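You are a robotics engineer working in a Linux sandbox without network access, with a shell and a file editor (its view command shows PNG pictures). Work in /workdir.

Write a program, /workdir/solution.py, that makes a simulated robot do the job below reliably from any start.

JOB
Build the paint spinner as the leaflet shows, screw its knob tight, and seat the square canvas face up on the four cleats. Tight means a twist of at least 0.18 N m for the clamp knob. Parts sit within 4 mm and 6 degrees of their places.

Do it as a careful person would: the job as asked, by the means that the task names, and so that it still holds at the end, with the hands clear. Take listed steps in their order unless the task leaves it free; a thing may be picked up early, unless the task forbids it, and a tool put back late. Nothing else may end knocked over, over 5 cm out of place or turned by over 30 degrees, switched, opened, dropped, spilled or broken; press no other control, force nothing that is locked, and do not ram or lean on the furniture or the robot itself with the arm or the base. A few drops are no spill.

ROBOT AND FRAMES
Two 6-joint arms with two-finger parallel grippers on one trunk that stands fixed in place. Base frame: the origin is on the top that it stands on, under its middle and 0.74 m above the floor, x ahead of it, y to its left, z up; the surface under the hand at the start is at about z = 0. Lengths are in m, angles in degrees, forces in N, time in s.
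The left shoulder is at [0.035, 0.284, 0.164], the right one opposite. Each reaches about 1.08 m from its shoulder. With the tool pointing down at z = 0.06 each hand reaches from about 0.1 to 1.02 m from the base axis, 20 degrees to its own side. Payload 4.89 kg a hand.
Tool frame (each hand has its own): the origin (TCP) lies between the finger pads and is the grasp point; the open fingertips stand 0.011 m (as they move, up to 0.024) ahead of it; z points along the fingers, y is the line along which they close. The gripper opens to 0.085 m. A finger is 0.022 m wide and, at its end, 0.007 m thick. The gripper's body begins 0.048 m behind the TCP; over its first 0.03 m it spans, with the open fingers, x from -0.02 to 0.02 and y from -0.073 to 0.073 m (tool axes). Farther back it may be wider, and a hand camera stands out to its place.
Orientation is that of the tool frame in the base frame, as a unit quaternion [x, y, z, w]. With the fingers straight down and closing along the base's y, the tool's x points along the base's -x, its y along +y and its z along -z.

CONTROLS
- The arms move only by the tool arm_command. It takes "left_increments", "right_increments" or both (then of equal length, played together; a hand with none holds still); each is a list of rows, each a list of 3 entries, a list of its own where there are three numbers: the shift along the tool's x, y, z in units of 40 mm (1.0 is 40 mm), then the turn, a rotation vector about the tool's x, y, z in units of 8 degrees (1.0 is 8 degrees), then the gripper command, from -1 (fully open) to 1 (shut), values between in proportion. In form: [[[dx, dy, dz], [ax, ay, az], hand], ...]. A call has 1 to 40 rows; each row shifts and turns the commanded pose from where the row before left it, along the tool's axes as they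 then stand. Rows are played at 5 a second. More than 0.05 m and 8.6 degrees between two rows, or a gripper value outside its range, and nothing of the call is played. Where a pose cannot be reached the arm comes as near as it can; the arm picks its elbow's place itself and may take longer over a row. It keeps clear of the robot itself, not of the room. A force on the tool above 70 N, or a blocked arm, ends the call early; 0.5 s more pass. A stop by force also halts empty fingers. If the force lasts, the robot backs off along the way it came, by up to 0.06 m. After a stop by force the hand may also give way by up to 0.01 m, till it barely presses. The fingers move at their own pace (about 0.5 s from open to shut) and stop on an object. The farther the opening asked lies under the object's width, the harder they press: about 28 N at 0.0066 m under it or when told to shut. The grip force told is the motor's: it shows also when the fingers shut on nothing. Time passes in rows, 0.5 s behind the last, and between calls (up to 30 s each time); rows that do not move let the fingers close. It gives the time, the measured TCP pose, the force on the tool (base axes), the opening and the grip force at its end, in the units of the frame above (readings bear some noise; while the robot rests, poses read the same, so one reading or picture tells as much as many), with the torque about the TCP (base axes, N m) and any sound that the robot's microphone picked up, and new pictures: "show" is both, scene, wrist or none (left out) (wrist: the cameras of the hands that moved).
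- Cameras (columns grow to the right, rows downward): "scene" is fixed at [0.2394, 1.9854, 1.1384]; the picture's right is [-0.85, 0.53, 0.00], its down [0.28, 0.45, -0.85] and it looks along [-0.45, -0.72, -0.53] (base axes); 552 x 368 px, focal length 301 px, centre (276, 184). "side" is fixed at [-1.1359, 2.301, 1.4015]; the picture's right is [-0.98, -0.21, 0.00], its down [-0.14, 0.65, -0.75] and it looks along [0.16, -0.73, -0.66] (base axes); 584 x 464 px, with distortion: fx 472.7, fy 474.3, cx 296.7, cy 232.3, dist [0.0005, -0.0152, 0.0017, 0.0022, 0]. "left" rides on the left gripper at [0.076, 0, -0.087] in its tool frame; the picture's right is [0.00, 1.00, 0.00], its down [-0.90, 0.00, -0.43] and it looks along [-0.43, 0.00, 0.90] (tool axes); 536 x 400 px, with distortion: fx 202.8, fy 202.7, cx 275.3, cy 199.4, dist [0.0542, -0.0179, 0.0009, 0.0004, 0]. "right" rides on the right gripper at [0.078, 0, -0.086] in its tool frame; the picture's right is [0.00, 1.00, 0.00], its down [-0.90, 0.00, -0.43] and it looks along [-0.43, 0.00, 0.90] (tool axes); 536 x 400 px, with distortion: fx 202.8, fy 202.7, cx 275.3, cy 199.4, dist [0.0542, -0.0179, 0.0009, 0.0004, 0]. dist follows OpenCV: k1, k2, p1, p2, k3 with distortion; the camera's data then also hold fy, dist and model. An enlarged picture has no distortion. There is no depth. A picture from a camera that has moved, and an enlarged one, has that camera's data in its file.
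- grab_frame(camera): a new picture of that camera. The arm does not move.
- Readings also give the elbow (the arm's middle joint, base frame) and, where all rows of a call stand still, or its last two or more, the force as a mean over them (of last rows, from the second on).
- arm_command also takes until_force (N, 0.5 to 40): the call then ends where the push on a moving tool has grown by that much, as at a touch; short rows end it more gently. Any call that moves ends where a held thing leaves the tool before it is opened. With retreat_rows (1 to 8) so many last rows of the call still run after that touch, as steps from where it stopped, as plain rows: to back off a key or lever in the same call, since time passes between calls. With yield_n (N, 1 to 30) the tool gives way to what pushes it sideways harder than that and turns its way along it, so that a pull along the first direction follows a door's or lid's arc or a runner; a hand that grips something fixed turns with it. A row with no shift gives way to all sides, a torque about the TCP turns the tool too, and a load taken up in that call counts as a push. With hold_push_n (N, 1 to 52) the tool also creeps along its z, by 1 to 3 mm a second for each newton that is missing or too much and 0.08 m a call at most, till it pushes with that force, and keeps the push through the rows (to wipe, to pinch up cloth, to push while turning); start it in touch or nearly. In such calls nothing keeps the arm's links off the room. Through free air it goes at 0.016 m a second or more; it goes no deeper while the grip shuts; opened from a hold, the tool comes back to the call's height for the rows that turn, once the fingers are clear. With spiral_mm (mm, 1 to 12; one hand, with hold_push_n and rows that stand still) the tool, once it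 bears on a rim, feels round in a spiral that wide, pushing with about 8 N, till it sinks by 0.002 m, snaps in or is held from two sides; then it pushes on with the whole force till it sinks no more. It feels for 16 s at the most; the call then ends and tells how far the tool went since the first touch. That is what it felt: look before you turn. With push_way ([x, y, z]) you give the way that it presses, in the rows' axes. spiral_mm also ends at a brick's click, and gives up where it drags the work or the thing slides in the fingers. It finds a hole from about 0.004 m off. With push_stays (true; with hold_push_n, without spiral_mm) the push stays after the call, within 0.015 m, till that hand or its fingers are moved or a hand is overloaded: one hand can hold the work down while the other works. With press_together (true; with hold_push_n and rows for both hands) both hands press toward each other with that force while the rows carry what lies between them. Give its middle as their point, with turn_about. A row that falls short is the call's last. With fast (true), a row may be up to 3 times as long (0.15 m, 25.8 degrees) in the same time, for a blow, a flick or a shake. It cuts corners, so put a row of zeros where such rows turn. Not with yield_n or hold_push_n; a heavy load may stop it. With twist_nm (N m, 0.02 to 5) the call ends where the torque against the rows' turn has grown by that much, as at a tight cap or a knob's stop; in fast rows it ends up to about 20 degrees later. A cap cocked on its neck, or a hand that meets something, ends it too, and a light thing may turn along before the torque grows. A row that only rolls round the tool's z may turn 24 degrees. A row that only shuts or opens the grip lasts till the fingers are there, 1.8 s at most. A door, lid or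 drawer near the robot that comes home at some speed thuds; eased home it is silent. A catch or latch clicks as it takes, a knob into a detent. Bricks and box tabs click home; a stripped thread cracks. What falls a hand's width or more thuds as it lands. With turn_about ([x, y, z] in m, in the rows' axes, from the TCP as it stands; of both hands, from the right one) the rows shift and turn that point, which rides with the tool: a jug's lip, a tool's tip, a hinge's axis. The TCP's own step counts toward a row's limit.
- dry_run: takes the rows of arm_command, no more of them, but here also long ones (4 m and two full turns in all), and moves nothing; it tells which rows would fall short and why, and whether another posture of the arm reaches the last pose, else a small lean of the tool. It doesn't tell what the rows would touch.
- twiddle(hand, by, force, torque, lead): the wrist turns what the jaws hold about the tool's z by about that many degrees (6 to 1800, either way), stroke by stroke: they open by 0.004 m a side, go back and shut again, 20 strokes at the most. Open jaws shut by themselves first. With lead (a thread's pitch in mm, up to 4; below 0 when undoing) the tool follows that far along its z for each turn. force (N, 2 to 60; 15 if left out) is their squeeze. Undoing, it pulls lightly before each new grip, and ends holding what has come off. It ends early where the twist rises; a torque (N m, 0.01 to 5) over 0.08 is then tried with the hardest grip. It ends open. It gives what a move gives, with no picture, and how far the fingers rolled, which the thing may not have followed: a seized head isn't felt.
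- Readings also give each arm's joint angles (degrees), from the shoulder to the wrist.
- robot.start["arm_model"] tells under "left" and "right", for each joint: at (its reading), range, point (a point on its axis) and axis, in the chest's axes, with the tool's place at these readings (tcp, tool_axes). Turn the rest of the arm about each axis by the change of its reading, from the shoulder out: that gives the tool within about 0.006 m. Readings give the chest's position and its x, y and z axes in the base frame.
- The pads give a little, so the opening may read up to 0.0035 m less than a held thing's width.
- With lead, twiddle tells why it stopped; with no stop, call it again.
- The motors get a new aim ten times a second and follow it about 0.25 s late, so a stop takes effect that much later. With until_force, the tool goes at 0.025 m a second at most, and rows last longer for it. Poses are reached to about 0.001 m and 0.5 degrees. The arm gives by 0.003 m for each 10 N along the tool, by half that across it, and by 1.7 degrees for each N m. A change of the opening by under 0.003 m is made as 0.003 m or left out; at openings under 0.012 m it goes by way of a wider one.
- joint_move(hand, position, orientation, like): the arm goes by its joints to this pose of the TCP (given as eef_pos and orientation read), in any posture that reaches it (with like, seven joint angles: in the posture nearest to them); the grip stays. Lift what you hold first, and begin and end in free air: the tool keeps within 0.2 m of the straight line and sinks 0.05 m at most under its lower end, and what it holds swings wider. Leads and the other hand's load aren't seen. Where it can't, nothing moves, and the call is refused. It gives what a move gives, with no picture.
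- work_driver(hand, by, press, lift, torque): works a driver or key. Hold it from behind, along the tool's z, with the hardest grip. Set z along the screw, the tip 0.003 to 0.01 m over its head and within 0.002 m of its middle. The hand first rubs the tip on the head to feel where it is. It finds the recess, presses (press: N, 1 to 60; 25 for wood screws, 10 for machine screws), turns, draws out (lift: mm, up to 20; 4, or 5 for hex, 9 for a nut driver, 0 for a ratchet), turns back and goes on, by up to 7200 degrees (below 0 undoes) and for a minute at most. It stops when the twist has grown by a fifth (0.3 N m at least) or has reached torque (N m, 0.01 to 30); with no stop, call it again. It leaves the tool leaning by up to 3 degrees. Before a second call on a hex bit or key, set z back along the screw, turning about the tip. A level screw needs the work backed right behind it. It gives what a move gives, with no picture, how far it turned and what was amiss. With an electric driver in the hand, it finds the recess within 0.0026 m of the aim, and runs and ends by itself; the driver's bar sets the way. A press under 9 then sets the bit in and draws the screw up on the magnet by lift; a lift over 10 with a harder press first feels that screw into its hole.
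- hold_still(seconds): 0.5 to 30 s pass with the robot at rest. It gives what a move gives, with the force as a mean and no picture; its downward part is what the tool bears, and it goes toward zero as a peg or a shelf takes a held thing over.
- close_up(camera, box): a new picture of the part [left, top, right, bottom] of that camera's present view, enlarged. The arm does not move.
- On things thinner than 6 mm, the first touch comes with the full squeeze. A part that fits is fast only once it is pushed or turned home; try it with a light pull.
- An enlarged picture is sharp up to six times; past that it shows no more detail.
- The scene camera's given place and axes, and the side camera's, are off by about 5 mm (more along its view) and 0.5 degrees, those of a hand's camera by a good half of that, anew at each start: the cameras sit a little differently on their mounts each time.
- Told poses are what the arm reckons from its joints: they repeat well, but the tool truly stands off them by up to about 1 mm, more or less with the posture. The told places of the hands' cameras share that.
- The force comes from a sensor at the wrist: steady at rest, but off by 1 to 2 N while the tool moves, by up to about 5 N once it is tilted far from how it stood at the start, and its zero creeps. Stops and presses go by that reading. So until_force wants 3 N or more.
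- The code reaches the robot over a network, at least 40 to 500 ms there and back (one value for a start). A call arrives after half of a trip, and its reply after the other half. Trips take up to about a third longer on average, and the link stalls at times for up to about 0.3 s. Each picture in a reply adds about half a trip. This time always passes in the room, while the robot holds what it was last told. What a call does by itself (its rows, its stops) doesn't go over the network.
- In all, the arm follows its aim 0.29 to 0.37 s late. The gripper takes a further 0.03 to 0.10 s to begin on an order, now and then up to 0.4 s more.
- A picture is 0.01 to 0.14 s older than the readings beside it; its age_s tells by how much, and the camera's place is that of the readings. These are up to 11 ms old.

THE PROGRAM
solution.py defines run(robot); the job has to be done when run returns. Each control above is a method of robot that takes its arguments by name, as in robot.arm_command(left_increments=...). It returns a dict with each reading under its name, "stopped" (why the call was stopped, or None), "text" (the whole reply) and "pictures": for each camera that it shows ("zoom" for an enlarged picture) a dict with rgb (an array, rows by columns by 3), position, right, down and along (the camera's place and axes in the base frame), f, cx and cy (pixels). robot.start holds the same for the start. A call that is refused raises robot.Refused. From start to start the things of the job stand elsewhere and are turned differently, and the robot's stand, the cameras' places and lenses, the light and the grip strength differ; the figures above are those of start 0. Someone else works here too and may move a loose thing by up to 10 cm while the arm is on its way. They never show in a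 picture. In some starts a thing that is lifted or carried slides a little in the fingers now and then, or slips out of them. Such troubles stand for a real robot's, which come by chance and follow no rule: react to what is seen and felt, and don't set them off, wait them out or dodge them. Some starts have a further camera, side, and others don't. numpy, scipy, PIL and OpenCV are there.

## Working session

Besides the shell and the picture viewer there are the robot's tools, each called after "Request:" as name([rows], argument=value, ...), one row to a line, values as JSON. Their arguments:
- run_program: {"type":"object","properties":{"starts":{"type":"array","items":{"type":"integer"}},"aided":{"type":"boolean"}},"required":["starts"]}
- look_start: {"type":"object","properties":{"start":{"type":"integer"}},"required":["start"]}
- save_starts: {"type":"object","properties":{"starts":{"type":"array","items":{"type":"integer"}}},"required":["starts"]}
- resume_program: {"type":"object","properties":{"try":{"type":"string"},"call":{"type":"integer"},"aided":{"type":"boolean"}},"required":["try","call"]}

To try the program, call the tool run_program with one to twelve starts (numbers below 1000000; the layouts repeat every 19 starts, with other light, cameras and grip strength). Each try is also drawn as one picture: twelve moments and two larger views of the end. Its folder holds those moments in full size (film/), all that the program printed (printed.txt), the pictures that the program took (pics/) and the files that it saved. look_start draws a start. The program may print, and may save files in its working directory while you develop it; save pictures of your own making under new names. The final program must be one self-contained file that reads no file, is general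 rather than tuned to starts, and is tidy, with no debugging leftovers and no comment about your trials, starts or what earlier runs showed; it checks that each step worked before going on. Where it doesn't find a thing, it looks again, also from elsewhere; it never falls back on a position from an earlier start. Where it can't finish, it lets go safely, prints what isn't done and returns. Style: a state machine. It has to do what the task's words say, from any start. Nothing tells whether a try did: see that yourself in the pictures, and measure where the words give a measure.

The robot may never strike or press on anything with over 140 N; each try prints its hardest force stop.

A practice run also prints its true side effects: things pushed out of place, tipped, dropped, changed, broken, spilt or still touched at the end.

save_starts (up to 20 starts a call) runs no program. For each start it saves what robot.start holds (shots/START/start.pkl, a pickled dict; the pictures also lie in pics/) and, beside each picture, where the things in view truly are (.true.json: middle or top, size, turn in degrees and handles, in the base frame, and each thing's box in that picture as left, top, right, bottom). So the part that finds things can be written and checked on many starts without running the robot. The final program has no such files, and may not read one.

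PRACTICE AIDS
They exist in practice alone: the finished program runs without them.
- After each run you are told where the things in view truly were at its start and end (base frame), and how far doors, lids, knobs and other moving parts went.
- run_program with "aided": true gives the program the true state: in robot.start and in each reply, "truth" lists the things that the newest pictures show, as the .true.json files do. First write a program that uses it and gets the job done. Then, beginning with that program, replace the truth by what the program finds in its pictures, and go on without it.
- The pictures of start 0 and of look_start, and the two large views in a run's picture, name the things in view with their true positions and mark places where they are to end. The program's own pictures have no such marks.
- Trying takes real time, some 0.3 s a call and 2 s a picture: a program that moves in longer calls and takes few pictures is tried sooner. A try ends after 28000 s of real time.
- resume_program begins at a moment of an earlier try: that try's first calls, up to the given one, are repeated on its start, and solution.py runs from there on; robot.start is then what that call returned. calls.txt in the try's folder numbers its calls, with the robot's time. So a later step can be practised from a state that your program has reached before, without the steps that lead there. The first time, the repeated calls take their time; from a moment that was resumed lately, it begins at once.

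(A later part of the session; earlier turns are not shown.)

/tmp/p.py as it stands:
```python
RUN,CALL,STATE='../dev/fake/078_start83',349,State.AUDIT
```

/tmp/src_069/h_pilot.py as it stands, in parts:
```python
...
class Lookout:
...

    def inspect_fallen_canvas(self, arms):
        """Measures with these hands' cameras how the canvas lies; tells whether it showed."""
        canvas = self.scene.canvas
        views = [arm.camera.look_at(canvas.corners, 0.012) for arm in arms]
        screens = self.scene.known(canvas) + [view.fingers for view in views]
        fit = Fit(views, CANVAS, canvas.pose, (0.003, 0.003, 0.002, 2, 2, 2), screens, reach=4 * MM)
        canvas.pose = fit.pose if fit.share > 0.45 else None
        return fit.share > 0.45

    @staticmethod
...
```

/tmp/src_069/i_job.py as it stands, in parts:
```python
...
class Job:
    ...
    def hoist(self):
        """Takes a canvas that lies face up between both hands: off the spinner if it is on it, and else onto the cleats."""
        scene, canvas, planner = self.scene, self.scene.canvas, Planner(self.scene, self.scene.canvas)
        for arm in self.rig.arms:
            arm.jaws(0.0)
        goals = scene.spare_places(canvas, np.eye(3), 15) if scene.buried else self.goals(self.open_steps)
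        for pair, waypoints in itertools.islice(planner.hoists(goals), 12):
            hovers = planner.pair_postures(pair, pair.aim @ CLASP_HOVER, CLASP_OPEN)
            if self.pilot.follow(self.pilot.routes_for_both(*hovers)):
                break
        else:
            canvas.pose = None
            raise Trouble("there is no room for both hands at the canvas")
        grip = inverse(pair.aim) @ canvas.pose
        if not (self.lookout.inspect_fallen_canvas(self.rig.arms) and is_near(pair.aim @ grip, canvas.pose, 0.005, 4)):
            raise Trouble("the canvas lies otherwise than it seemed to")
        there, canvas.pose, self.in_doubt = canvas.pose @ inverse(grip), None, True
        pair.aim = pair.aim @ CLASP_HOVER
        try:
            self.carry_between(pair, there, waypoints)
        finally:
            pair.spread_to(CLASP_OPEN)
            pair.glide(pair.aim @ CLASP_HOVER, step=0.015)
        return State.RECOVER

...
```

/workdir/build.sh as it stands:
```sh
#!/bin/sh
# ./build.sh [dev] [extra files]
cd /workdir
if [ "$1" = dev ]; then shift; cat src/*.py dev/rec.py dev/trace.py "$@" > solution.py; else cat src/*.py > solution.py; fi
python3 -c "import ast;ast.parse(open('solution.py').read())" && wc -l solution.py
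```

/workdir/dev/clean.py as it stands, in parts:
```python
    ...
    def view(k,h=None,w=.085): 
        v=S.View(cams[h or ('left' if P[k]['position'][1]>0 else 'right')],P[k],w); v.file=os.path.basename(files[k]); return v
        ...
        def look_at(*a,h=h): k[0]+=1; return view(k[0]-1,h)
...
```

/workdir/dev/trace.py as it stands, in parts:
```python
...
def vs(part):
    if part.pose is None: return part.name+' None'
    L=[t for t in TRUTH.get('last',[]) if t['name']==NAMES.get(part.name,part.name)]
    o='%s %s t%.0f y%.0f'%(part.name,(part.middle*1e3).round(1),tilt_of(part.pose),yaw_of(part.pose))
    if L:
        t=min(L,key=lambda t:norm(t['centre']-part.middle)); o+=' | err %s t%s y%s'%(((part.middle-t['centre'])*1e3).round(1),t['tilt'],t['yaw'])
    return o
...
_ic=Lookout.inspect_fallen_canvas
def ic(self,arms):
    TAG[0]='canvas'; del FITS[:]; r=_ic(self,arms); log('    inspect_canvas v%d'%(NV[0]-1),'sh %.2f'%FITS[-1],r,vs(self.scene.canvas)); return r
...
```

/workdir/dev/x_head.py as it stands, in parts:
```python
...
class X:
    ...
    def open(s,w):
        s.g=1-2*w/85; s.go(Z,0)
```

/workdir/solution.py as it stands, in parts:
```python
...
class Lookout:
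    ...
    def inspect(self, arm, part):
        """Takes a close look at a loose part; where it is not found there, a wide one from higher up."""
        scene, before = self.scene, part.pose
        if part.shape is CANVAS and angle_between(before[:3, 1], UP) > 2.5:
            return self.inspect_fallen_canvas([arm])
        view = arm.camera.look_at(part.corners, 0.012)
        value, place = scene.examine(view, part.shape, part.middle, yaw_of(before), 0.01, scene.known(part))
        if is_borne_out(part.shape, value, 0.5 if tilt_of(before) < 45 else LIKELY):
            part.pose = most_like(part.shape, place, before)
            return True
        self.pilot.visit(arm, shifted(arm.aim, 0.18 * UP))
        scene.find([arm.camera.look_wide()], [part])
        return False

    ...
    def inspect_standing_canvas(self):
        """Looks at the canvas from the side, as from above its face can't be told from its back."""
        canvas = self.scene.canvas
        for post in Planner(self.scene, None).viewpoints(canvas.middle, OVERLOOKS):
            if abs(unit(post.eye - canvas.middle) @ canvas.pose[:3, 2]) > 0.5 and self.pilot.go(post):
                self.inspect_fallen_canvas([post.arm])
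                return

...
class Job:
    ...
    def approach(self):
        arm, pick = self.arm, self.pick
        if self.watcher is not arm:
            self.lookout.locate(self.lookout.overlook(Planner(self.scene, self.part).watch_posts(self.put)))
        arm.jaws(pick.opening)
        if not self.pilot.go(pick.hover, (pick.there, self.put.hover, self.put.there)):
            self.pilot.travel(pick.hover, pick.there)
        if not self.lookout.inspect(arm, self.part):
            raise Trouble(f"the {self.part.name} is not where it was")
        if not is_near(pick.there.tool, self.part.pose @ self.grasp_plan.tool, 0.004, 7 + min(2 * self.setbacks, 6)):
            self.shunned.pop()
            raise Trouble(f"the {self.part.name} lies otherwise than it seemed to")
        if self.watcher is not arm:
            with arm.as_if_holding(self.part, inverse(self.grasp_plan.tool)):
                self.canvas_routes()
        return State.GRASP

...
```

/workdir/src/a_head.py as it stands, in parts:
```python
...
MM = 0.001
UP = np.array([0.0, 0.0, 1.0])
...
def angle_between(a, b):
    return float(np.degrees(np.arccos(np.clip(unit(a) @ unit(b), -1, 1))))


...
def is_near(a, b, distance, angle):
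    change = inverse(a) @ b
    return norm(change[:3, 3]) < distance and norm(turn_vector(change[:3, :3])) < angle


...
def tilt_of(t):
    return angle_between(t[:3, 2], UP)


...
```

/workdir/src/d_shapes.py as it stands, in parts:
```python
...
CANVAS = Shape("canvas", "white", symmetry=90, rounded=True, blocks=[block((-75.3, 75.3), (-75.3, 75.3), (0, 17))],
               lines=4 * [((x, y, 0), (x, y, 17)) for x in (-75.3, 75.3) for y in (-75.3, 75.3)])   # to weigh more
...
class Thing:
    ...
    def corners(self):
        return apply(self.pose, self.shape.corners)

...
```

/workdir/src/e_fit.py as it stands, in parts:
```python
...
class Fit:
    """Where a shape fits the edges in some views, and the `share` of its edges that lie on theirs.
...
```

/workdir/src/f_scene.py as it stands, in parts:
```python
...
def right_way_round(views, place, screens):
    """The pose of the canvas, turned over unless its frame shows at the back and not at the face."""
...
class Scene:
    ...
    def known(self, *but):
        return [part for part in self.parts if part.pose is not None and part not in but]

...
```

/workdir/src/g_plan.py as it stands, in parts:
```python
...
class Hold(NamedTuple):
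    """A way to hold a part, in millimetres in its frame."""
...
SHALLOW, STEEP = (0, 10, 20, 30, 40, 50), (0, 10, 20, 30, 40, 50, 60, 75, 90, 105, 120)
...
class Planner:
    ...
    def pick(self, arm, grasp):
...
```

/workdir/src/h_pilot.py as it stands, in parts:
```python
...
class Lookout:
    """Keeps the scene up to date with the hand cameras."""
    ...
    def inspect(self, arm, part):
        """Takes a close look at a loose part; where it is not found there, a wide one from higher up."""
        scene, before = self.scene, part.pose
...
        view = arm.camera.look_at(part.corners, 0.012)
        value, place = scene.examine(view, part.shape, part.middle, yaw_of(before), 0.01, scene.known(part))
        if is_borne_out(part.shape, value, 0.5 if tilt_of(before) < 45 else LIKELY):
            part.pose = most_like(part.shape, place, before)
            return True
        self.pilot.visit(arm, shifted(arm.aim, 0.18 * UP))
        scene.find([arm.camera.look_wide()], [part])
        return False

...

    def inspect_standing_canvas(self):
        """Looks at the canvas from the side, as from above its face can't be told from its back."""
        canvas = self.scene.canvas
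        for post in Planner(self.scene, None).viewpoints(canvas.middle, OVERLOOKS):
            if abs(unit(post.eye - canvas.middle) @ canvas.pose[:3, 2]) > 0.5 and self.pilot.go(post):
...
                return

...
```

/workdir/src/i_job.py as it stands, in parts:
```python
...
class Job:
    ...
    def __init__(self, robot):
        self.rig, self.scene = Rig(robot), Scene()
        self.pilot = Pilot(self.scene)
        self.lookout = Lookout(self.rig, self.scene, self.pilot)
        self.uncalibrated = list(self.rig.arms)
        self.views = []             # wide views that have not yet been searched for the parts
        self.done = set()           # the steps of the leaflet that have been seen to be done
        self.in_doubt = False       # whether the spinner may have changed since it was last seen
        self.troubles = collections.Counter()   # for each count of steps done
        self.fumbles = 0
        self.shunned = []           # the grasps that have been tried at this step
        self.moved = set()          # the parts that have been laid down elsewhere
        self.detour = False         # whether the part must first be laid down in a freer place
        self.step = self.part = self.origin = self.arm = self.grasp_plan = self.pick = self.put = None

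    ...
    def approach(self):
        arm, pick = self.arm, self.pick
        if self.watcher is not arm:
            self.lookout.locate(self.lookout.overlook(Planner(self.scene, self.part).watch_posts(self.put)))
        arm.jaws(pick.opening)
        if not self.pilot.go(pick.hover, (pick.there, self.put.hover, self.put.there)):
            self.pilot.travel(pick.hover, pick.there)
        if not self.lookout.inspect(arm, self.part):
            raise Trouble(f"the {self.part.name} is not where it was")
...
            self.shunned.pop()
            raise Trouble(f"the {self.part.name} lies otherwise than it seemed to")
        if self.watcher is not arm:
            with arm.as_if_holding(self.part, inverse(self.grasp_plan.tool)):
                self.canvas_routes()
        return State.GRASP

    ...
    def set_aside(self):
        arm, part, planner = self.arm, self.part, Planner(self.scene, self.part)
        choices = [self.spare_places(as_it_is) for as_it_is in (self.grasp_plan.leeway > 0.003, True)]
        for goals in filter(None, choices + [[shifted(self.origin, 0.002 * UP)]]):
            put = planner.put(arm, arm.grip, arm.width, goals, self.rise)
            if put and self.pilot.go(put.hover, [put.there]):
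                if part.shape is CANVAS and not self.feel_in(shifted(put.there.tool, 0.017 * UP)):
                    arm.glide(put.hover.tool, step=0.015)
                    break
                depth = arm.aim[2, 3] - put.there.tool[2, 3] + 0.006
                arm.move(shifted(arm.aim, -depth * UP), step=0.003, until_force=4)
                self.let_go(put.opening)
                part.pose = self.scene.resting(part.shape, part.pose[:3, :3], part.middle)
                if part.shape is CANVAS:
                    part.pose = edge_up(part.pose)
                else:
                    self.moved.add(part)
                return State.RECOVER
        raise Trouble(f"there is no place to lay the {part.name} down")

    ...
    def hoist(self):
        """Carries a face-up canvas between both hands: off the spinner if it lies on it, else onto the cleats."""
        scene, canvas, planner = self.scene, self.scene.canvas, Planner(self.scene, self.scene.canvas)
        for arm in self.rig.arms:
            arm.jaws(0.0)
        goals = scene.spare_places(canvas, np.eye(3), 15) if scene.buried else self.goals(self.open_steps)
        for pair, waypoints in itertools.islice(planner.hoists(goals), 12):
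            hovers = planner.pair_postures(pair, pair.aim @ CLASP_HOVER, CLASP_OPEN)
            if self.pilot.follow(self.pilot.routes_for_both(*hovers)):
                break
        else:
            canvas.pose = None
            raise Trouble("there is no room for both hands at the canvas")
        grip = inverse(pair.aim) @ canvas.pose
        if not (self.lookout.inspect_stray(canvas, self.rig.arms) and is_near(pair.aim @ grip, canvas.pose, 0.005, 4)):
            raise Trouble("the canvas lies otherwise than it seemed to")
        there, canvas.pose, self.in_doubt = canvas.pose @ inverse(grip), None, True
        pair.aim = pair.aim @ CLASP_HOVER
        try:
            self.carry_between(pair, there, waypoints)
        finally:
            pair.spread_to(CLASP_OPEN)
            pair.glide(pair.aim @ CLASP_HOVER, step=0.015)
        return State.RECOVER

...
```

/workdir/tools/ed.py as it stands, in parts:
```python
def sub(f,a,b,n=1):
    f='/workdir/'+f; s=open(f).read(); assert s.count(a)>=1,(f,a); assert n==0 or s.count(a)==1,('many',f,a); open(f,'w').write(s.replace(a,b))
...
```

```bash
cd /workdir; grep -n "^RACK" src/*.py; cat > /tmp/e.py <<'EOF'
from ed import sub
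sub('src/h_pilot.py', '''        if part.shape is CANVAS and angle_between(before[:3, 1], UP) > 2.5:
            return self.inspect_fallen_canvas([arm])
''', '''        perched = part.corners[:, 2].min() > 0.03
        if perched or part.shape is CANVAS and angle_between(before[:3, 1], UP) > 2.5:
            return self.inspect_stray(part, [arm])
''')
sub('src/h_pilot.py', '''    def inspect_fallen_canvas(self, arms):
        """Measures with these hands' cameras how the canvas lies; tells whether it showed."""
        canvas = self.scene.canvas
        views = [arm.camera.look_at(canvas.corners, 0.012) for arm in arms]
        screens = self.scene.known(canvas) + [view.fingers for view in views]
        fit = Fit(views, CANVAS, canvas.pose, (0.003, 0.003, 0.002, 2, 2, 2), screens, reach=4 * MM)
        canvas.pose = right_way_round(views, fit.pose, screens) if fit.share > 0.45 else None
        return fit.share > 0.45
''', '''    def inspect_stray(self, part, arms):
        """Measures with these hands' cameras how a fallen or perched part lies; tells whether it showed."""
        views = [arm.camera.look_at(part.corners, 0.012) for arm in arms]
        screens = self.scene.known(part) + [view.fingers for view in views]
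        fit = Fit(views, part.shape, part.pose, (0.003, 0.003, 0.002, 2, 2, 2), screens, reach=4 * MM)
        place = right_way_round(views, fit.pose, screens) if part.shape is CANVAS else fit.pose
        part.pose = place if fit.share > 0.45 else None
        return part.pose is not None
''')
sub('src/h_pilot.py', 'self.inspect_fallen_canvas([post.arm])', 'self.inspect_stray(canvas, [post.arm])')
sub('src/i_job.py', 'self.lookout.inspect_fallen_canvas(self.rig.arms)', 'self.lookout.inspect_stray(canvas, self.rig.arms)')
sub('src/i_job.py', '''        if not is_near(pick.there.tool, self.part.pose @ self.grasp_plan.tool, 0.004, 7 + min(2 * self.setbacks, 6)):
''', '''        leeway = np.clip(3 * self.setbacks, 4, 12) * MM, 7 + min(2 * self.setbacks, 6)    # more for a part that rolls
        if not is_near(pick.there.tool, self.part.pose @ self.grasp_plan.tool, *leeway):
''')
EOF
PYTHONPATH=tools python3 /tmp/e.py; grep -rn "inspect_fallen_canvas" src dev | head; awk 'length>120' src/*.py; cat dev/trace.py | head -80; grep -n "AUDIT\|SURVEY\|TROUBLE\|Trouble" runs/082_start90/log.txt | head -20
```

```text
src/d_shapes.py:169:RACK = pose(np.array([93.5, -250, 85]) * MM, turn((0, 0, -90)) @ turn((90, 0, 0)))   # the canvas in the board's rack
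dev/trace.py:59:_ic=Lookout.inspect_fallen_canvas
dev/trace.py:62:Lookout.inspect_fallen_canvas=ic
NAMES={'foot':'spinner foot','bearing':'thrust bearing','hub':'spinner hub','washer':'brass washer','knob':'clamp knob','cleat':'canvas cleat','canvas':'square canvas'}
FITS=[]; EV=open('events.pkl','wb')
_fit=Fit.__init__
def fit_init(self,*a,**k): _fit(self,*a,**k); FITS.append(self.share)
Fit.__init__=fit_init
def vs(part):
    if part.pose is None: return part.name+' None'
    L=[t for t in TRUTH.get('last',[]) if t['name']==NAMES.get(part.name,part.name)]
    o='%s %s t%.0f y%.0f'%(part.name,(part.middle*1e3).round(1),tilt_of(part.pose),yaw_of(part.pose))
    if L:
        t=min(L,key=lambda t:norm(t['centre']-part.middle)); o+=' | err %s t%s y%s'%(((part.middle-t['centre'])*1e3).round(1),t['tilt'],t['yaw'])
    return o
def snap(sc,arms): return dict(board=sc.board.pose,poses=[p.pose for p in sc.parts],seats={sc.parts.index(p):s for p,s in sc.seats.items()},spinner=sc.spinner,arms={a.name:dict(gains=a.camera.gains,corr=a.camera.correction,tool=a.tool,aim=a.aim,q=a.joints,width=a.width,load=a.load and sc.parts.index(a.load),grip=a.grip) for a in arms})
def wrap_look(name):
    f=getattr(Lookout,name); static=isinstance(Lookout.__dict__[name],staticmethod)
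    def g(self,*a,**k):
        TAG[0]=name; del FITS[:]; sc=self.scene; r='EXC'; n0=NV[0]; before=snap(sc,self.arms)
        part=next((x for x in a if x in sc.parts),None)
        if name=='gauge': part=a[0].load; g0=a[0].grip
        if name in('locate','calibrate'): part=sc.hub if sc.hub in sc.seats else sc.foot
        try: r=f(*a,**k) if static else f(self,*a,**k); return r
        finally:
            x=''
            if name=='gauge': x='d %s r %s w %.1f'%(((apply(a[0].grip,part.shape.middle)-apply(g0,part.shape.middle))*1e3).round(1),turn_vector(a[0].grip[:3,:3]@g0[:3,:3].T).round(1),a[0].width*1e3)
            if part: log('   ',name,'v%d'%(NV[0]-1),'sh %.2f'%max(FITS+[0]),r if isinstance(r,(bool,np.bool_,str)) else '',vs(part),x)
            pickle.dump(dict(kind=name,v0=n0,v1=NV[0],part=part and sc.parts.index(part),before=before,after=snap(sc,self.arms),share=max(FITS+[0]),result=r if isinstance(r,(bool,np.bool_,str)) else None),EV); EV.flush()
    setattr(Lookout,name,g)
for n in('sweep','calibrate','inspect','gauge','locate','is_seated'): wrap_look(n)
def wrap_state(name):
    f=getattr(Job,name)
    def g(self):
        log(name.upper(),self.to_do[0].shape.name if self.to_do else '','#%d'%NC[0],'t%.0f'%self.rig.readings['time_s'],'cpu%.0f'%time.process_time())
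        pickle.dump(dict(kind=name.upper(),call=NC[0],done=[LEAFLET.index(s) for s in self.done],origin=self.origin,before=snap(self.scene,self.rig.arms)),EV); EV.flush()
        try: r=f(self)
        except Trouble as t: log('TROUBLE',name,t); raise
        except Exception: log(traceback.format_exc()); raise
        if name=='plan' and r is State.APPROACH: log('    plan',self.arm.name,'detour' if self.detour else '','cost %.1f+%.1f lean %d/%d w %d'%(self.pick.cost,self.put.cost,lean_of(self.pick.there.tool),lean_of(self.put.there.tool),self.grasp_plan.width*1e3),self.pick.there.q.round(),self.put.there.q.round())
        if name=='survey': log('    ',[(p.name,None if p.pose is None else ((p.middle*1e3).round().astype(int).tolist(),int(tilt_of(p.pose)))) for p in self.scene.parts if p not in self.scene.seats])
        return r
    setattr(Job,name,g)
for s in State:
    if s not in(State.END,State.DECIDE): wrap_state(s.name.lower())
_mc=Lookout.missing_cleats
def missing_cleats(self):
    TAG[0]='under'; n=NV[0]; m=_mc(self); log('    under v%d-%d missing %d'%(n,NV[0]-1,len(m))); return m
Lookout.missing_cleats=missing_cleats
_feel=Arm.feel
def feel(self,goal):
    f=_feel(self,goal); log('      feel',(self.tool[:3,3]*1e3).round(1),f); return f
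Arm.feel=feel
_fh=Lookout.find_hole
def find_hole(self,arm,goal):
    TAG[0]='hole'; del FITS[:]; g=_fh(self,arm,goal); log('    hole v%d'%(NV[0]-1),'sh %.2f'%max(FITS),(g[:3,3]*1e3).round(1),'moved',((g-goal)[:2,3]*1e3).round(1),'out',unit((goal-self.scene.spinner)[:2,3]).round(2)); return g
Lookout.find_hole=find_hole
_pp=Pair._play
def pplay(self,t,s,**k):
    r=_pp(self,t,s,**k); log('      pair feel' if len(t)==5 else '      pair',(self.tool[:3,3]*1e3).round(1),'sp %.1f real %.1f sq %.1f'%(self.spread*1e3,norm(np.subtract(*[a.tool[:3,3] for a in self.sides]))*1e3,self.squeeze),[a.force.tolist() for a in self.sides],[(t['centre'],t['tilt'],t['yaw']) for t in TRUTH.get('last',[]) if t['name']=='square canvas'] if 0 else ''); return r
Pair._play=pplay
_ic=Lookout.inspect_fallen_canvas
def ic(self,arms):
    TAG[0]='canvas'; del FITS[:]; r=_ic(self,arms); log('    inspect_canvas v%d'%(NV[0]-1),'sh %.2f'%FITS[-1],r,vs(self.scene.canvas)); return r
Lookout.inspect_fallen_canvas=ic
5:SURVEY bearing #47 t82 cpu3
208:TROUBLE carry the cleat slipped out of the fingers
211:AUDIT cleat #299 t747 cpu26
217:SURVEY cleat #305 t751 cpu27
223:TROUBLE approach the cleat is not where it was
229:TROUBLE approach the cleat is not where it was
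235:TROUBLE approach the cleat is not where it was
241:TROUBLE approach the cleat is not where it was
247:TROUBLE approach the cleat is not where it was
253:TROUBLE approach the cleat is not where it was
255:SURVEY cleat #374 t866 cpu32
258:TROUBLE plan there is no way to take hold of the cleat
260:SURVEY cleat #418 t940 cpu35
263:TROUBLE plan there is no way to take hold of the cleat
265:SURVEY cleat #462 t1012 cpu37
268:TROUBLE plan there is no way to take hold of the cleat
270:SURVEY cleat #506 t1085 cpu39
273:TROUBLE plan there is no way to take hold of the cleat
275:SURVEY cleat #550 t1158 cpu41
278:TROUBLE plan there is no way to take hold of the cleat
```

```bash
cd /workdir; python3 - <<'EOF'
s=open('dev/trace.py').read()
s=s.replace('_ic=Lookout.inspect_fallen_canvas','_ic=Lookout.inspect_stray').replace('def ic(self,arms):','def ic(self,part,arms):').replace('r=_ic(self,arms)','r=_ic(self,part,arms)').replace("r,vs(self.scene.canvas)); return r\nLookout.inspect_fallen_canvas=ic","r,vs(part)); return r\nLookout.inspect_stray=ic")
open('dev/trace.py','w').write(s)
EOF
tail -5 dev/trace.py
echo "RUN,CALL,STATE='082_start90',299,State.AUDIT" > /tmp/p.py; ./build.sh dev dev/resume.py /tmp/p.py dev/x_go.py; cat dev/x_go.py
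```

```text
Pair._play=pplay
_ic=Lookout.inspect_stray
def ic(self,part,arms):
    TAG[0]='canvas'; del FITS[:]; r=_ic(self,part,arms); log('    inspect_canvas v%d'%(NV[0]-1),'sh %.2f'%FITS[-1],r,vs(part)); return r
Lookout.inspect_stray=ic
2707 solution.py
def run(robot):
    job=restore(robot,RUN,CALL); job.in_doubt=STATE is State.AUDIT; job.start=lambda: STATE; job.run()
```

Request:
resume_program(try="082_start90", call=299)

```text
start 90: the program ran to its end; ended at 1183 s after 200 calls; force stops 0; side effects: none; picture: runs/084_start90/film.png
truly, at the start (base frame, m): spinner foot middle [0.331, -0.058, 0.037], turned 144.0 degrees; spinner hub middle [0.209, 0.27, 0.039], turned -144.0 degrees; lower arm middle [0.34, 0.265, 0.015], turned -81.0 degrees; upper arm middle [0.483, 0.248, 0.015], turned -94.0 degrees; canvas cleat middle [0.476, 0.074, 0.033], turned -109.0 degrees; canvas cleat middle [0.478, -0.295, 0.033], turned -16.0 degrees; square canvas middle [0.44, -0.285, 0.085], turned -90.0 degrees; spinner leaflet middle [0.634, -0.029, 0.133], turned -90.0 degrees; mailer leaflet middle [0.624, 0.485, 0.133], turned -90.0 degrees; spinner board middle [0.355, -0.035, 0.017], turned -90.0 degrees
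truly, at the end (base frame, m): spinner foot middle [0.331, -0.058, 0.037], turned 144.0 degrees; spinner hub middle [0.332, -0.058, 0.073], turned -174.0 degrees; lower arm middle [0.332, -0.058, 0.081], turned 6.0 degrees; upper arm middle [0.332, -0.059, 0.081], turned -83.0 degrees; canvas cleat middle [0.263, -0.066, 0.1], turned -36.0 degrees; canvas cleat middle [0.401, -0.051, 0.1], turned 39.0 degrees; canvas cleat middle [0.403, 0.154, 0.028], turned 101.0 degrees; canvas cleat middle [0.34, -0.127, 0.1], turned -141.0 degrees; square canvas middle [0.44, -0.285, 0.085], turned -90.0 degrees; clamp knob middle [0.332, -0.058, 0.099], turned 144.0 degrees
APPROACH: the cleat is not where it was
APPROACH: the cleat lies otherwise than it seemed to
APPROACH: the cleat lies otherwise than it seemed to
APPROACH: the cleat is not where it was
APPROACH: the cleat lies otherwise than it seemed to
PLAN: there is no way to take hold of the cleat
Not done: put in a cleat; seat the canvas
```

```bash
cd /workdir; cut -c1-170 runs/084_start90/log.txt | head -120
```

```text
  #1 hold_st right {'seconds': 0.5} [0.5006, -0.2113, 0.1458] F [0.2, -1.0, -0.4] w 0.0  
AUDIT cleat #300 t748 cpu1
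    locate v0 sh 0.67  hub [331.8 -57.6  72.8] t0 y6 
    is_seated v1 sh 0.81 True cleat [400.9 -50.  100.5] t0 y6 
    is_seated v2 sh 0.85 True cleat [263.2 -65.   99. ] t0 y-174 
    is_seated v3 sh 0.09 False cleat None 
    is_seated v4 sh 0.86 True cleat [ 340.2 -126.8  100.6] t1 y-84 
SURVEY cleat #306 t751 cpu2
     [('cleat', ([630, -380, 19], 138)), ('canvas', ([440, -285, 85], 90))]
PLAN cleat #350 t829 cpu3
    plan right detour cost 1.8+0.3 lean 0/0 w 27 [-10.  25. 111. 136.  90.  33.] [ 48.  36.  90. 126.  90.  71.]
APPROACH cleat #350 t829 cpu4
    inspect v24 sh 0.68 False cleat [ 661.6 -420.3   19.1] t138 y123 
TROUBLE approach the cleat is not where it was
RECOVER cleat #355 t838 cpu4
PLAN cleat #355 t838 cpu4
    plan right detour cost 1.4+0.3 lean 0/0 w 27 [-13.  28. 105. 133.  90.  44.] [ 48.  36.  90. 126.  90.  65.]
APPROACH cleat #355 t838 cpu5
    inspect v25 sh 0.85 True cleat [ 666.7 -427.4   20.4] t138 y123 
TROUBLE approach the cleat lies otherwise than it seemed to
RECOVER cleat #358 t842 cpu5
PLAN cleat #358 t842 cpu5
    plan right detour cost 1.4+0.3 lean 0/0 w 27 [-14.  29. 104. 133.  90.  23.] [ 48.  36.  91. 126.  90.  65.]
APPROACH cleat #358 t842 cpu6
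    inspect v26 sh 0.87 True cleat [ 672.1 -434.5   20.5] t138 y123 
TROUBLE approach the cleat lies otherwise than it seemed to
RECOVER cleat #361 t846 cpu6
PLAN cleat #361 t846 cpu6
    plan right detour cost 1.4+0.3 lean 0/0 w 27 [-14.  29. 103. 133.  90.  23.] [ 48.  36.  91. 126.  90.  65.]
APPROACH cleat #361 t846 cpu7
    inspect v27 sh 0.86 True cleat [ 676.5 -440.2   20.4] t138 y123 
GRASP cleat #364 t850 cpu7
  #366 arm_com right {'until_force': 5} [0.6748, -0.4419, 0.0277] F [0.9, -0.4, 0.1] w 0.0451  
  #368 arm_com right {'until_force': 12} [0.6748, -0.442, 0.093] F [0.4, -0.6, -1.0] w 0.0192  
SET_ASIDE cleat #368 t862 cpu7
  #370 arm_com right {'until_force': 4} [0.4045, 0.1627, 0.0366] F [1.0, -0.5, 0.5] w 0.0192 TOUCH 
RECOVER cleat #372 t878 cpu8
PLAN cleat #372 t878 cpu8
    plan left detour cost 1.4+0.0 lean 0/0 w 27 [ 18.   9. 133. 142.  90. -19.] [ 18.   8. 133. 141.  90.   1.]
APPROACH cleat #372 t878 cpu8
    inspect v29 sh 0.75 False cleat [420.1 156.   27.8] t138 y150 
TROUBLE approach the cleat is not where it was
RECOVER cleat #378 t892 cpu9
PLAN cleat #378 t892 cpu9
    plan left detour cost 1.4+0.0 lean 0/0 w 28 [ 19.  11. 130. 141.  90.   9.] [ 19.   8. 133. 141.  90.   9.]
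APPROACH cleat #378 t892 cpu9
    inspect v30 sh 0.83 True cleat [419.2 156.2  29.5] t138 y150 
GRASP cleat #381 t897 cpu10
  #384 arm_com left {'until_force': 5} [0.4189, 0.1538, 0.0369] F [-0.2, 0.8, 0.9] w 0.0451  
  #386 arm_com left {'until_force': 12} [0.4185, 0.154, 0.1031] F [-0.2, -0.3, 0.2] w 0.0269  
SET_ASIDE cleat #386 t910 cpu10
  #388 arm_com left {'until_force': 4} [0.4049, 0.1631, 0.0364] F [-0.1, 0.4, 1.7] w 0.0269 TOUCH 
RECOVER cleat #390 t919 cpu10
PLAN cleat #390 t919 cpu10
    plan right detour cost 1.7+0.3 lean 0/0 w 27 [  48.   36.   90.  126.   90. -102.] [ 48.  36.  90. 126.  90.  78.]
APPROACH cleat #390 t919 cpu10
    inspect v31 sh 0.46 True cleat [417.9 171.   27.2] t148 y146 
TROUBLE approach the cleat lies otherwise than it seemed to
RECOVER cleat #394 t931 cpu11
PLAN cleat #394 t931 cpu11
TROUBLE plan there is no way to take hold of the cleat
RECOVER cleat #394 t931 cpu11
SURVEY cleat #394 t931 cpu11
     [('cleat', ([417, 173, 28], 139)), ('canvas', ([440, -285, 85], 90))]
PLAN cleat #439 t1013 cpu13
    plan right detour cost 1.7+0.3 lean 0/0 w 27 [ 48.  37.  88. 125.  90. -51.] [ 48.  36.  90. 126.  90.  69.]
APPROACH cleat #439 t1013 cpu14
    inspect v50 sh 0.82 True cleat [417.3 173.   27.6] t138 y99 
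GRASP cleat #442 t1022 cpu14
  #445 arm_com right {'until_force': 5} [0.4182, 0.1741, 0.035] F [0.8, -0.4, -0.5] w 0.0451  
  #447 arm_com right {'until_force': 12} [0.4182, 0.174, 0.1022] F [0.8, -0.4, -0.6] w 0.0269  
SET_ASIDE cleat #447 t1034 cpu14
  #449 arm_com right {'until_force': 4} [0.4059, 0.1648, 0.0349] F [0.4, -0.4, 0.5] w 0.0269 TOUCH 
RECOVER cleat #451 t1048 cpu15
PLAN cleat #451 t1048 cpu15
    plan right detour cost 1.7+0.3 lean 0/0 w 27 [ 48.  36.  90. 126.  90.  69.] [ 48.  36.  90. 126.  90.  69.]
APPROACH cleat #451 t1048 cpu15
    inspect v51 sh 0.81 True cleat [400.5 163.7  27.1] t138 y-21 
GRASP cleat #454 t1050 cpu15
  #456 arm_com right {'until_force': 5} [0.3996, 0.1629, 0.0341] F [0.9, -0.5, 0.7] w 0.0451  
  #458 arm_com right {'until_force': 12} [0.3997, 0.1627, 0.0999] F [1.0, -0.3, -1.2] w 0.0269  
SET_ASIDE cleat #458 t1063 cpu16
  #460 arm_com right {'until_force': 4} [0.4048, 0.1652, 0.0353] F [0.7, 0.1, 0.7] w 0.0269 TOUCH 
RECOVER cleat #462 t1071 cpu16
PLAN cleat #462 t1071 cpu16
    plan right detour cost 1.7+0.4 lean 0/0 w 27 [  48.   36.   90.  126.   90. -111.] [  48.   36.   90.  126.   90. -111.]
APPROACH cleat #462 t1071 cpu16
    inspect v52 sh 0.88 True cleat [406.5 172.4  29. ] t138 y-21 
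GRASP cleat #465 t1081 cpu17
  #467 arm_com right {'until_force': 5} [0.4056, 0.1728, 0.0365] F [1.1, -0.4, 0.0] w 0.0448  
  #469 arm_com right {'until_force': 12} [0.4059, 0.1733, 0.1026] F [0.8, -0.2, -0.6] w 0.0269  
SET_ASIDE cleat #469 t1094 cpu17
  #471 arm_com right {'until_force': 4} [0.4055, 0.1629, 0.0363] F [1.1, -0.1, -0.1] w 0.0269 TOUCH 
RECOVER cleat #473 t1108 cpu17
PLAN cleat #473 t1108 cpu17
    plan left detour cost 1.6+1.8 lean 0/0 w 30 [ 19.   9. 133. 141.  90.  38.] [ 18.   9. 133. 141.  90.  38.]
APPROACH cleat #473 t1108 cpu18
    inspect v53 sh 0.84 True cleat [404.9 164.4  28.7] t138 y159 
GRASP cleat #477 t1120 cpu18
  #479 arm_com left {'until_force': 5} [0.4049, 0.1618, 0.0353] F [-0.2, 0.7, 0.7] w 0.0483  
  #481 arm_com left {'until_force': 12} [0.4055, 0.1618, 0.1008] F [-0.2, 1.1, -0.3] w 0.0269  
SET_ASIDE cleat #481 t1132 cpu18
  #483 arm_com left {'until_force': 4} [0.4035, 0.1634, 0.035] F [0.5, 0.9, 1.3] w 0.0269 TOUCH 
RECOVER cleat #485 t1141 cpu18
PLAN cleat #485 t1141 cpu18
    plan left detour cost 1.6+1.8 lean 0/0 w 27 [ 18.   9. 133. 142.  90. 138.] [  18.    8.  133.  141.   90. -162.]
APPROACH cleat #485 t1141 cpu19
    inspect v54 sh 0.78 True cleat [407.4 164.2  27.5] t138 y120 
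GRASP cleat #488 t1150 cpu20
  #491 arm_com left {'until_force': 5} [0.4094, 0.1642, 0.0343] F [-0.2, 1.1, 1.3] w 0.0448  
  #493 arm_com left {'until_force': 12} [0.4091, 0.1643, 0.1002] F [0.1, 0.9, -0.1] w 0.0269  
SET_ASIDE cleat #493 t1164 cpu20
  #495 arm_com left {'until_force': 4} [0.4048, 0.1628, 0.0354] F [0.6, 0.1, 1.5] w 0.0269 TOUCH 
RECOVER cleat #497 t1177 cpu20
GIVE_UP cleat #497 t1177 cpu20
```

```bash
cd /workdir; sed -n '/^class Hold/,/^class Grasp/p' src/g_plan.py; sed -n '/    def transfer/,/    def stations/p' src/g_plan.py; cat dev/resume.py; sed -n '/^FOOT = /,/^RACK = /p' src/d_shapes.py
```

```text
class Hold(NamedTuple):
    """A way to hold a part, in millimetres in its frame."""
    width: float
    height: float                   # of the point between the pads
    lowest: float                   # how low the fingertips may go
    pitches: tuple                  # how far the hand may lean from the part's axis
    cost: float = 0.0
    along: float = 0.0              # where along an arm
    depth: float = 10.0             # how far the fingertips go past the point at most


SHALLOW, STEEP = (0, 10, 20, 30, 40, 50), (0, 10, 20, 30, 40, 50, 60, 75, 90, 105, 120)
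ARM_HOLDS = [Hold(22, 6, 1.8, SHALLOW[:3], cost, side * x)
             for side in (-1, 1) for x, cost in ((43, 0), (58, 1), (79, 3))]
HOLDS = {BEARING: [Hold(31, 5, 1.8, SHALLOW)], KNOB: [Hold(35, 10, 2.5, SHALLOW)],
         WASHER: [Hold(31, 2, -2, SHALLOW), Hold(31, 3, 1.2, SHALLOW, 2)],
         HUB: [Hold(58, 29, 17, STEEP), Hold(8, 53, 44, STEEP, 1.5)], LOWER_ARM: ARM_HOLDS, UPPER_ARM: ARM_HOLDS,
         CLEAT: [Hold(27, 36.3, 23, STEEP), Hold(27, 36.3, 23, STEEP, 0.8, depth=5), Hold(10, 43, 39.3, SHALLOW, 2.5)]}


class Grasp(NamedTuple):
    def transfer(self, choice, goals, rise, budget):
        """The grasp of this choice and the two reaches that cost least, or None."""
        ends = [(grasp, handiest(goals, grasp.tool)[0] @ grasp.tool) for grasp in choice if goals]
        options = [(grasp.cost + lean_cost(self.part.pose @ grasp.tool) + lean_cost(end), grasp)
                   for grasp, end in ends if lean_of(end) < 92]
        best = None
        for least, grasp in sorted(options, key=lambda option: option[0]):
            if least + 0.4 > budget:
                break
            for arm in self.scene.parks:
                pick = self.pick(arm, grasp)
                put = pick and self.put(arm, inverse(grasp.tool), grasp.width, goals, rise, budget - pick.cost)
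                if put:
                    best, budget = (grasp, pick, put), pick.cost + put.cost
        return best

    def stations(self):
import glob, os
def _all(f):
    f=open(f,'rb'); out=[]
    while True:
        try: out.append(pickle.load(f))
        except Exception: return out
def restore(robot,run,call,kind=None):
    d='/workdir/runs/'+run
    class R0: start=pickle.load(open(d+'/start.pkl' if os.path.exists(d+'/start.pkl') else '/workdir/shots/%s/start.pkl'%run.split('start')[1],'rb'))
    job=Job(R0); job.rig.robot=robot; job.rig.call('hold_still',seconds=0.5); NC[0]=call+1
    e=[e for e in _all(d+'/events.pkl') if e.get('call')==call and kind in(None,e['kind'])][0]; sn=e['before']; sc=job.scene
    sc.board.pose=sc.leaflets.pose=sn['board']; sc.room.pose=upright(sn['board'][:3,3])
    for p,T in zip(sc.parts,sn['poses']): p.pose=T
    sc.seats={sc.parts[k]:next((t.seat for t in LEAFLET if t.shape is sc.parts[k].shape and np.allclose(t.seat,s)),s) for k,s in sn['seats'].items()}; sc.spinner=sn['spinner']
    V=_all(d+'/views.pkl')
    for a in job.rig.arms:
        s=sn['arms'][a.name]; a.camera.gains=s.get('gains',np.ones(3)); s['width']=a.width if s['width'] is None else s['width']; a.aim=a.tool if s['aim'] is None else s['aim']; a.grip=s['grip']; a.load=s['load'] and sc.parts[s['load']]; a.opening=0 if a.load else s['width']
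        a.camera.correction=sn['arms'][a.name].get('corr',([np.eye(4)]+[v['corr'] for v in V if v['hand']==a.name])[-1])
        if a.load: job.arm,job.part=a,a.load
    job.uncalibrated=[]; job.done={LEAFLET[k] for k in e['done']}; job.origin=e['origin']; job.grasp_plan=Grasp(None,0,0); job.pilot.choose_parks(job.rig.arms)
    return job
FOOT = Shape("foot", "blue", turned=[[(67.5, 0), (67.5, 7), (30, 19)], [(17, 19), (17, 24)],
                                     [(6, 24), (6, 54.5), (4.5, 56)]])
SPINDLE_TIP = Shape("spindle", turned=[[(6, 54.5), (4.5, 56)]])
BEARING = Shape("bearing", "grey", turned=[[(15.9, 0), (15.9, 10)]],
                rings=[(0, 7.2, 0), (0, 15.9, 3.4), (0, 15.9, 6.6), (0, 7.2, 10)])
LUG = np.array([(x, y, z) for near, z in ((11.5, 32), (11.5, 39.7), (13.3, 42.5))
                for x, y in ((near, near), (near, 26.1), (26.1, near))]) * MM
HUB = Shape("hub", "teal", symmetry=90, rings=[(0, 7.5, 0)],
            turned=[[(14.8, 0), (14.8, 25.5)], [(29, 25.5), (29, 32)], [(4, 32), (4, 58.5), (3.1, 59.5)]],
            blocks=[Solid(LUG * (a, b, 1)) for a in (-1, 1) for b in (-1, 1)])
LOWER_ARM = arm_shape("lower arm", "white", notch_up=True)
UPPER_ARM = arm_shape("upper arm", "yellow", notch_up=False)
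HOLE = Shape("hole", bulk=[block((-6, 6), (-6, 6), (10, 10.6))], rings=[(0, r, z) for r, z in HOLE_RINGS[:2]])
WASHER = Shape("washer", "brass", turned=[[(15, 0), (15.5, 0.5), (15.5, 3.5), (15, 4)]],
               rings=[(0, 5.5, 0), (0, 5.5, 4)])
KNOB = Shape("knob", "black", turned=[[(9, 0), (9, 4.6)], [(17.6, 4.6), (17.3, 16)]], rings=[(0, 5.2, 0), (0, 4.3, 16)])
CLEAT = Shape("cleat", "red", turned=[[(2.6, 0), (3.95, 1.4), (3.95, 10.9)], [(9.35, 10.9), (9.35, 34.4)],
                                      [(13.6, 34.4), (13.4, 37.6)], [(5, 37.6), (5, 45.1), (2, 48)]])
CANVAS = Shape("canvas", "white", symmetry=90, rounded=True, blocks=[block((-75.3, 75.3), (-75.3, 75.3), (0, 17))],
               lines=4 * [((x, y, 0), (x, y, 17)) for x in (-75.3, 75.3) for y in (-75.3, 75.3)])   # to weigh more
TURNED_OVER = pose(2 * CANVAS.middle, turn((0, 180, 0)))
FRAME = Shape("inner rim of the frame", blocks=[block((-58.5, 58.5), (-58.5, 58.5), (0, 0.2))])

BOARD_SIZE = np.array([330, 820, 9]) * MM
WASHER_STAND = np.array([-110, -180, 17]) * MM
RACK = pose(np.array([93.5, -250, 85]) * MM, turn((0, 0, -90)) @ turn((90, 0, 0)))   # the canvas in the board's rack
```

```bash
cd /workdir; export OMP_NUM_THREADS=1 OPENBLAS_NUM_THREADS=1; cat > /tmp/e.py <<'EOF'
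from ed import sub
sub('src/g_plan.py', '''Hold(27, 36.3, 23, STEEP, 0.8, depth=5), Hold(10, 43, 39.3, SHALLOW, 2.5)]}''',
'''Hold(27, 36.3, 23, STEEP, 0.8, depth=5), Hold(10, 43, 39.3, SHALLOW, 2.5),
                 Hold(19, 21, 0, STEEP[-2:], 3, depth=7)]}''')
sub('src/i_job.py', '''                else:
                    self.moved.add(part)
''', '''                elif tilt_of(part.pose) < 110:
                    self.moved.add(part)
''')
sub('src/i_job.py', '''# the parts that have been laid down elsewhere''', '''# the parts that have been laid down elsewhere, other than head down''')
EOF
PYTHONPATH=tools python3 /tmp/e.py; awk 'length>120' src/*.py; sed -n 1,60p dev/sim.py
```

```text
"""Offline kinematic run of the state machine with perfect perception. python3 dev/sim.py 0-18 | 100-140 [-v]"""
import sys,time,traceback; sys.path.insert(0,'/workdir/dev')
from show import *
from scipy.spatial.transform import Rotation
S=source(); cv2.setNumThreads(1)
FOUND=pickle.load(open('/workdir/dev/found.pkl','rb'))
def set_board(sc,B): sc.board.pose=sc.leaflets.pose=B; sc.room.pose=S.upright(B[:3,3])
def split(F): return (F[0],F[1:]) if abs(F[0][2,3])<1e-4 and abs(F[1][2,3]-0.009)<2e-3 else (F[-1],F[:-1])
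def layout(n):
    if n<19: return split(FOUND[n])
    rng=np.random.default_rng(n); sc=S.Scene(); B=S.upright((rng.uniform(.30,.356),rng.uniform(-.07,.066),0),rng.normal(0,.5)); set_board(sc,B)
    sc.canvas.pose=B@S.RACK
    bases=[S.Thing(S.Shape('b',bulk=[S.lathe([(78,0),(78,100)])]),S.pose((.06,y,0))) for y in(-.42,.42)]
    pegs=S.Thing(S.Shape('p',bulk=S.BOARD.solids[1:]),B)
    for k,p in enumerate(sc.parts[:11]):
        for t in range(500):
            b,P=split(FOUND[rng.integers(19)]); j=rng.integers(7,11) if k>=7 else k
            m=S.apply(B@S.inverse(b)@P[j],p.shape.middle)+np.r_[rng.normal(0,.025,2),0]*(p is not sc.washer)
            Q=S.turn((0,0,90+rng.normal(0,10) if 'arm' in p.name else rng.uniform(0,360)))
            if k>=7 and rng.random()<.09: Q=Q@S.turn((0,80,0))
            off=sc.off_board(m)
            if p is sc.hub and -.006<off<.045 and rng.random()<.6: Q=Q@S.turn((0,60,0))@S.turn((0,0,rng.uniform(0,90)))
            elif p.shape in(S.BEARING,S.KNOB) and 0<off<.013: Q=S.turn((0,-17,0))
            elif p is sc.hub and -.002<off<.016 or k>=7 and abs(off)<.005: continue
            p.pose=sc.resting(p.shape,Q,m); sk=S.apply(p.pose,p.shape.skin)
            if p is sc.washer or S.Space(sc.known(p)+bases+[pegs,sc.mast,sc.leaflets]).gap(sk)>.008 and S.norm((m-S.apply(B,S.WASHER_STAND))[:2])>.045: break
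    return B,[p.pose for p in sc.parts]
class Fake:
    class Refused(Exception): pass
    def __init__(s,n):
        s.start=pickle.load(open('/workdir/shots/%d/start.pkl'%(n%19),'rb')); s.r=dict(s.start); s.hits={}; s.n=0; s.state=''
    def bind(s,job): s.job=job; s.aim={a.name:a.tool for a in job.rig.arms}
    def put(s,a,T,q):
        s.r[a.name+'_eef_pos']=T[:3,3].copy(); s.r[a.name+'_orientation']=Rotation.from_matrix(T[:3,:3]).as_quat(); s.r[a.name+'_joint angles']=np.insert(q,2,0); s.aim[a.name]=T
        job=s.job; p=S.Posture(a,q); H=S.hand_points(T,s.r[a.name+'_width']); L=np.vstack([p.inner[10:],p.outer])
        g={'hand':s.space.gap(H),'link':s.space.gap(L[:,:3],L[:,3]),'arm':S.sphere_gap(p.spheres,S.Posture(a.other,a.other.joints).spheres)-.015,
           'self':S.sphere_gap(np.vstack([p.outer[9:],p.hand]),p.inner[:21])-.02}
        if a.load and s.state=='carry': g['load']=s.space.gap(S.apply(T@a.grip,a.load.shape.skin))
        for k,v in g.items():
            key=(s.state,job.to_do[0].shape.name if job.to_do else '',k)
            if v<-.0006 and key[::2]!=('set_aside','hand'): s.hits[key]=min(s.hits.get(key,0),round(v*1e3))
    def reply(s,text='',stopped=None):
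        s.n+=1; s.r['time_s']+=0.8; return dict(s.r,text=text,stopped=stopped)
    def arm_command(s,left_increments=None,right_increments=None,**k):
        a=s.job.rig.arms[left_increments is None]; T=s.aim[a.name]; q=a.joints; s.space=S.Space(s.job.scene.obstacles(s.job.part,a.load))
        for d,w,g in left_increments or right_increments:
            assert S.norm(d)*.04<=.0501 and S.norm(w)*8<=8.6
            T=T@S.pose(np.array(d)*.04,S.turn(np.array(w)*8)); q2=a.model.solve(T,1 if q[4]>0 else -1,0.0); s.r['time_s']+=.2
            if q2 is None or np.abs(q2-q).max()>60: return s.reply('out of reach')
            q=q2; o=(1-g)/2*.085; s.r[a.name+'_width']=o if o>.002 or s.state not in('grasp',) and not a.load else s.job.grasp_plan.width; s.put(a,T,q)
        return s.reply()
    def joint_move(s,hand,position,orientation,like):
        a=getattr(s.job.rig,hand); s.space=S.Space(s.job.scene.obstacles(s.job.part)); s.state in('carry','finish','audit','hoist','set_aside') or s.hits.update({(s.state,'','joint_move'):0})
        s.put(a,S.pose(position,Rotation.from_quat(orientation).as_matrix()),np.array(like)[list(S.JOINTS)]); return s.reply()
    def hold_still(s,seconds): return s.reply()
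    def twiddle(s,**k): return s.reply('','torque asked for')
def simulate(n,verbose=False,hook=None):
    B,P=layout(n); robot=Fake(n); job=S.Job(robot); robot.bind(job); sc=job.scene; out=[]; t0=time.process_time(); true=dict(zip(sc.parts,P))
    S.print=lambda *a: out.append((job.to_do[0].shape.name+' ' if job.to_do else '')+' '.join(map(str,a)))
    for a in job.rig.arms: a.camera.look_wide=lambda: None; a.camera.balance=lambda v: None
```

```bash
cd /workdir; sed -n 61,100p dev/sim.py | cut -c1-260
```

```text
    sc.find_board=lambda v: set_board(sc,B)
    def find(v,wanted):
        for p in wanted: p.pose=true[p]
    sc.find=find; L=job.lookout
    def calibrate(arm):
        tip=S.apply(sc.foot.pose,S.SPINDLE_TIP.middle); ok=0
        for yaw,offset in S.SPINDLE_VIEWS:
            R=S.tool_down(yaw-45*arm.model.side); ok+=job.pilot.visit(arm,S.pose(tip-R@offset*1e-3,R))
        if ok<5: out.append('calib only %d'%ok)
        sc.place_spinner(S.pose(sc.foot.pose[:3,3]))
    def inspect(arm,part):
        eye=(arm.tool@arm.camera.mount)[:3,3]; o=S.Posture(arm.other,arm.other.joints)
        if any(t.hides([part.middle],eye) for t in sc.known(part)+[sc.mast] if t.distance([part.middle])[0]>.009) or S.sphere_gap(np.c_[np.linspace(eye,part.middle,20),np.zeros(20)],np.vstack([o.spheres,S.Posture(arm,arm.joints).inner]))<0: out.append('hidden 
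        return True
    L.calibrate=calibrate; L.inspect=inspect; L.gauge=lambda *a: None; L.locate=lambda *a: None; L.find_hole=lambda a,g: g; L.is_seated=lambda *a: True
    mc=L.missing_cleats; lose=['-u' in sys.argv]
    def missing():
        seen=[]
        class V:
            def mask(s,c): seen.append(1); return np.ones((4,4),np.uint8)
            def project(s,p): return np.ones((len(p),2))
        for a in job.rig.arms: a.camera.look_at=lambda *a: V()
        n0=robot.r['time_s']; mc()
        if len(seen)<4 or robot.r['time_s']-n0>45: out.append('under saw %d in %d s'%(len(seen),robot.r['time_s']-n0))
        if lose[0]: lose[0]=False; sc.cleats[0].pose=None; true[sc.cleats[0]]=P[7]; gone.append(sc.seats[sc.cleats[0]]); return [sc.cleats[0]]
        return []
    gone=[]
    def seated(arm,part,seat):
        if robot.state=='check': gone[:]=[g for g in gone if g is not seat]
        return not any(g is seat for g in gone)
    L.missing_cleats=missing; L.is_seated=seated
    def wrap(name):
        f=getattr(job,name)
        def g():
            robot.state=name; t=time.process_time()
            if hook: hook(job,name)
            try: r=f()
            finally:
                for p in sc.known(): true[p]=p.pose
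            if name=='plan' and r is S.State.APPROACH:
```

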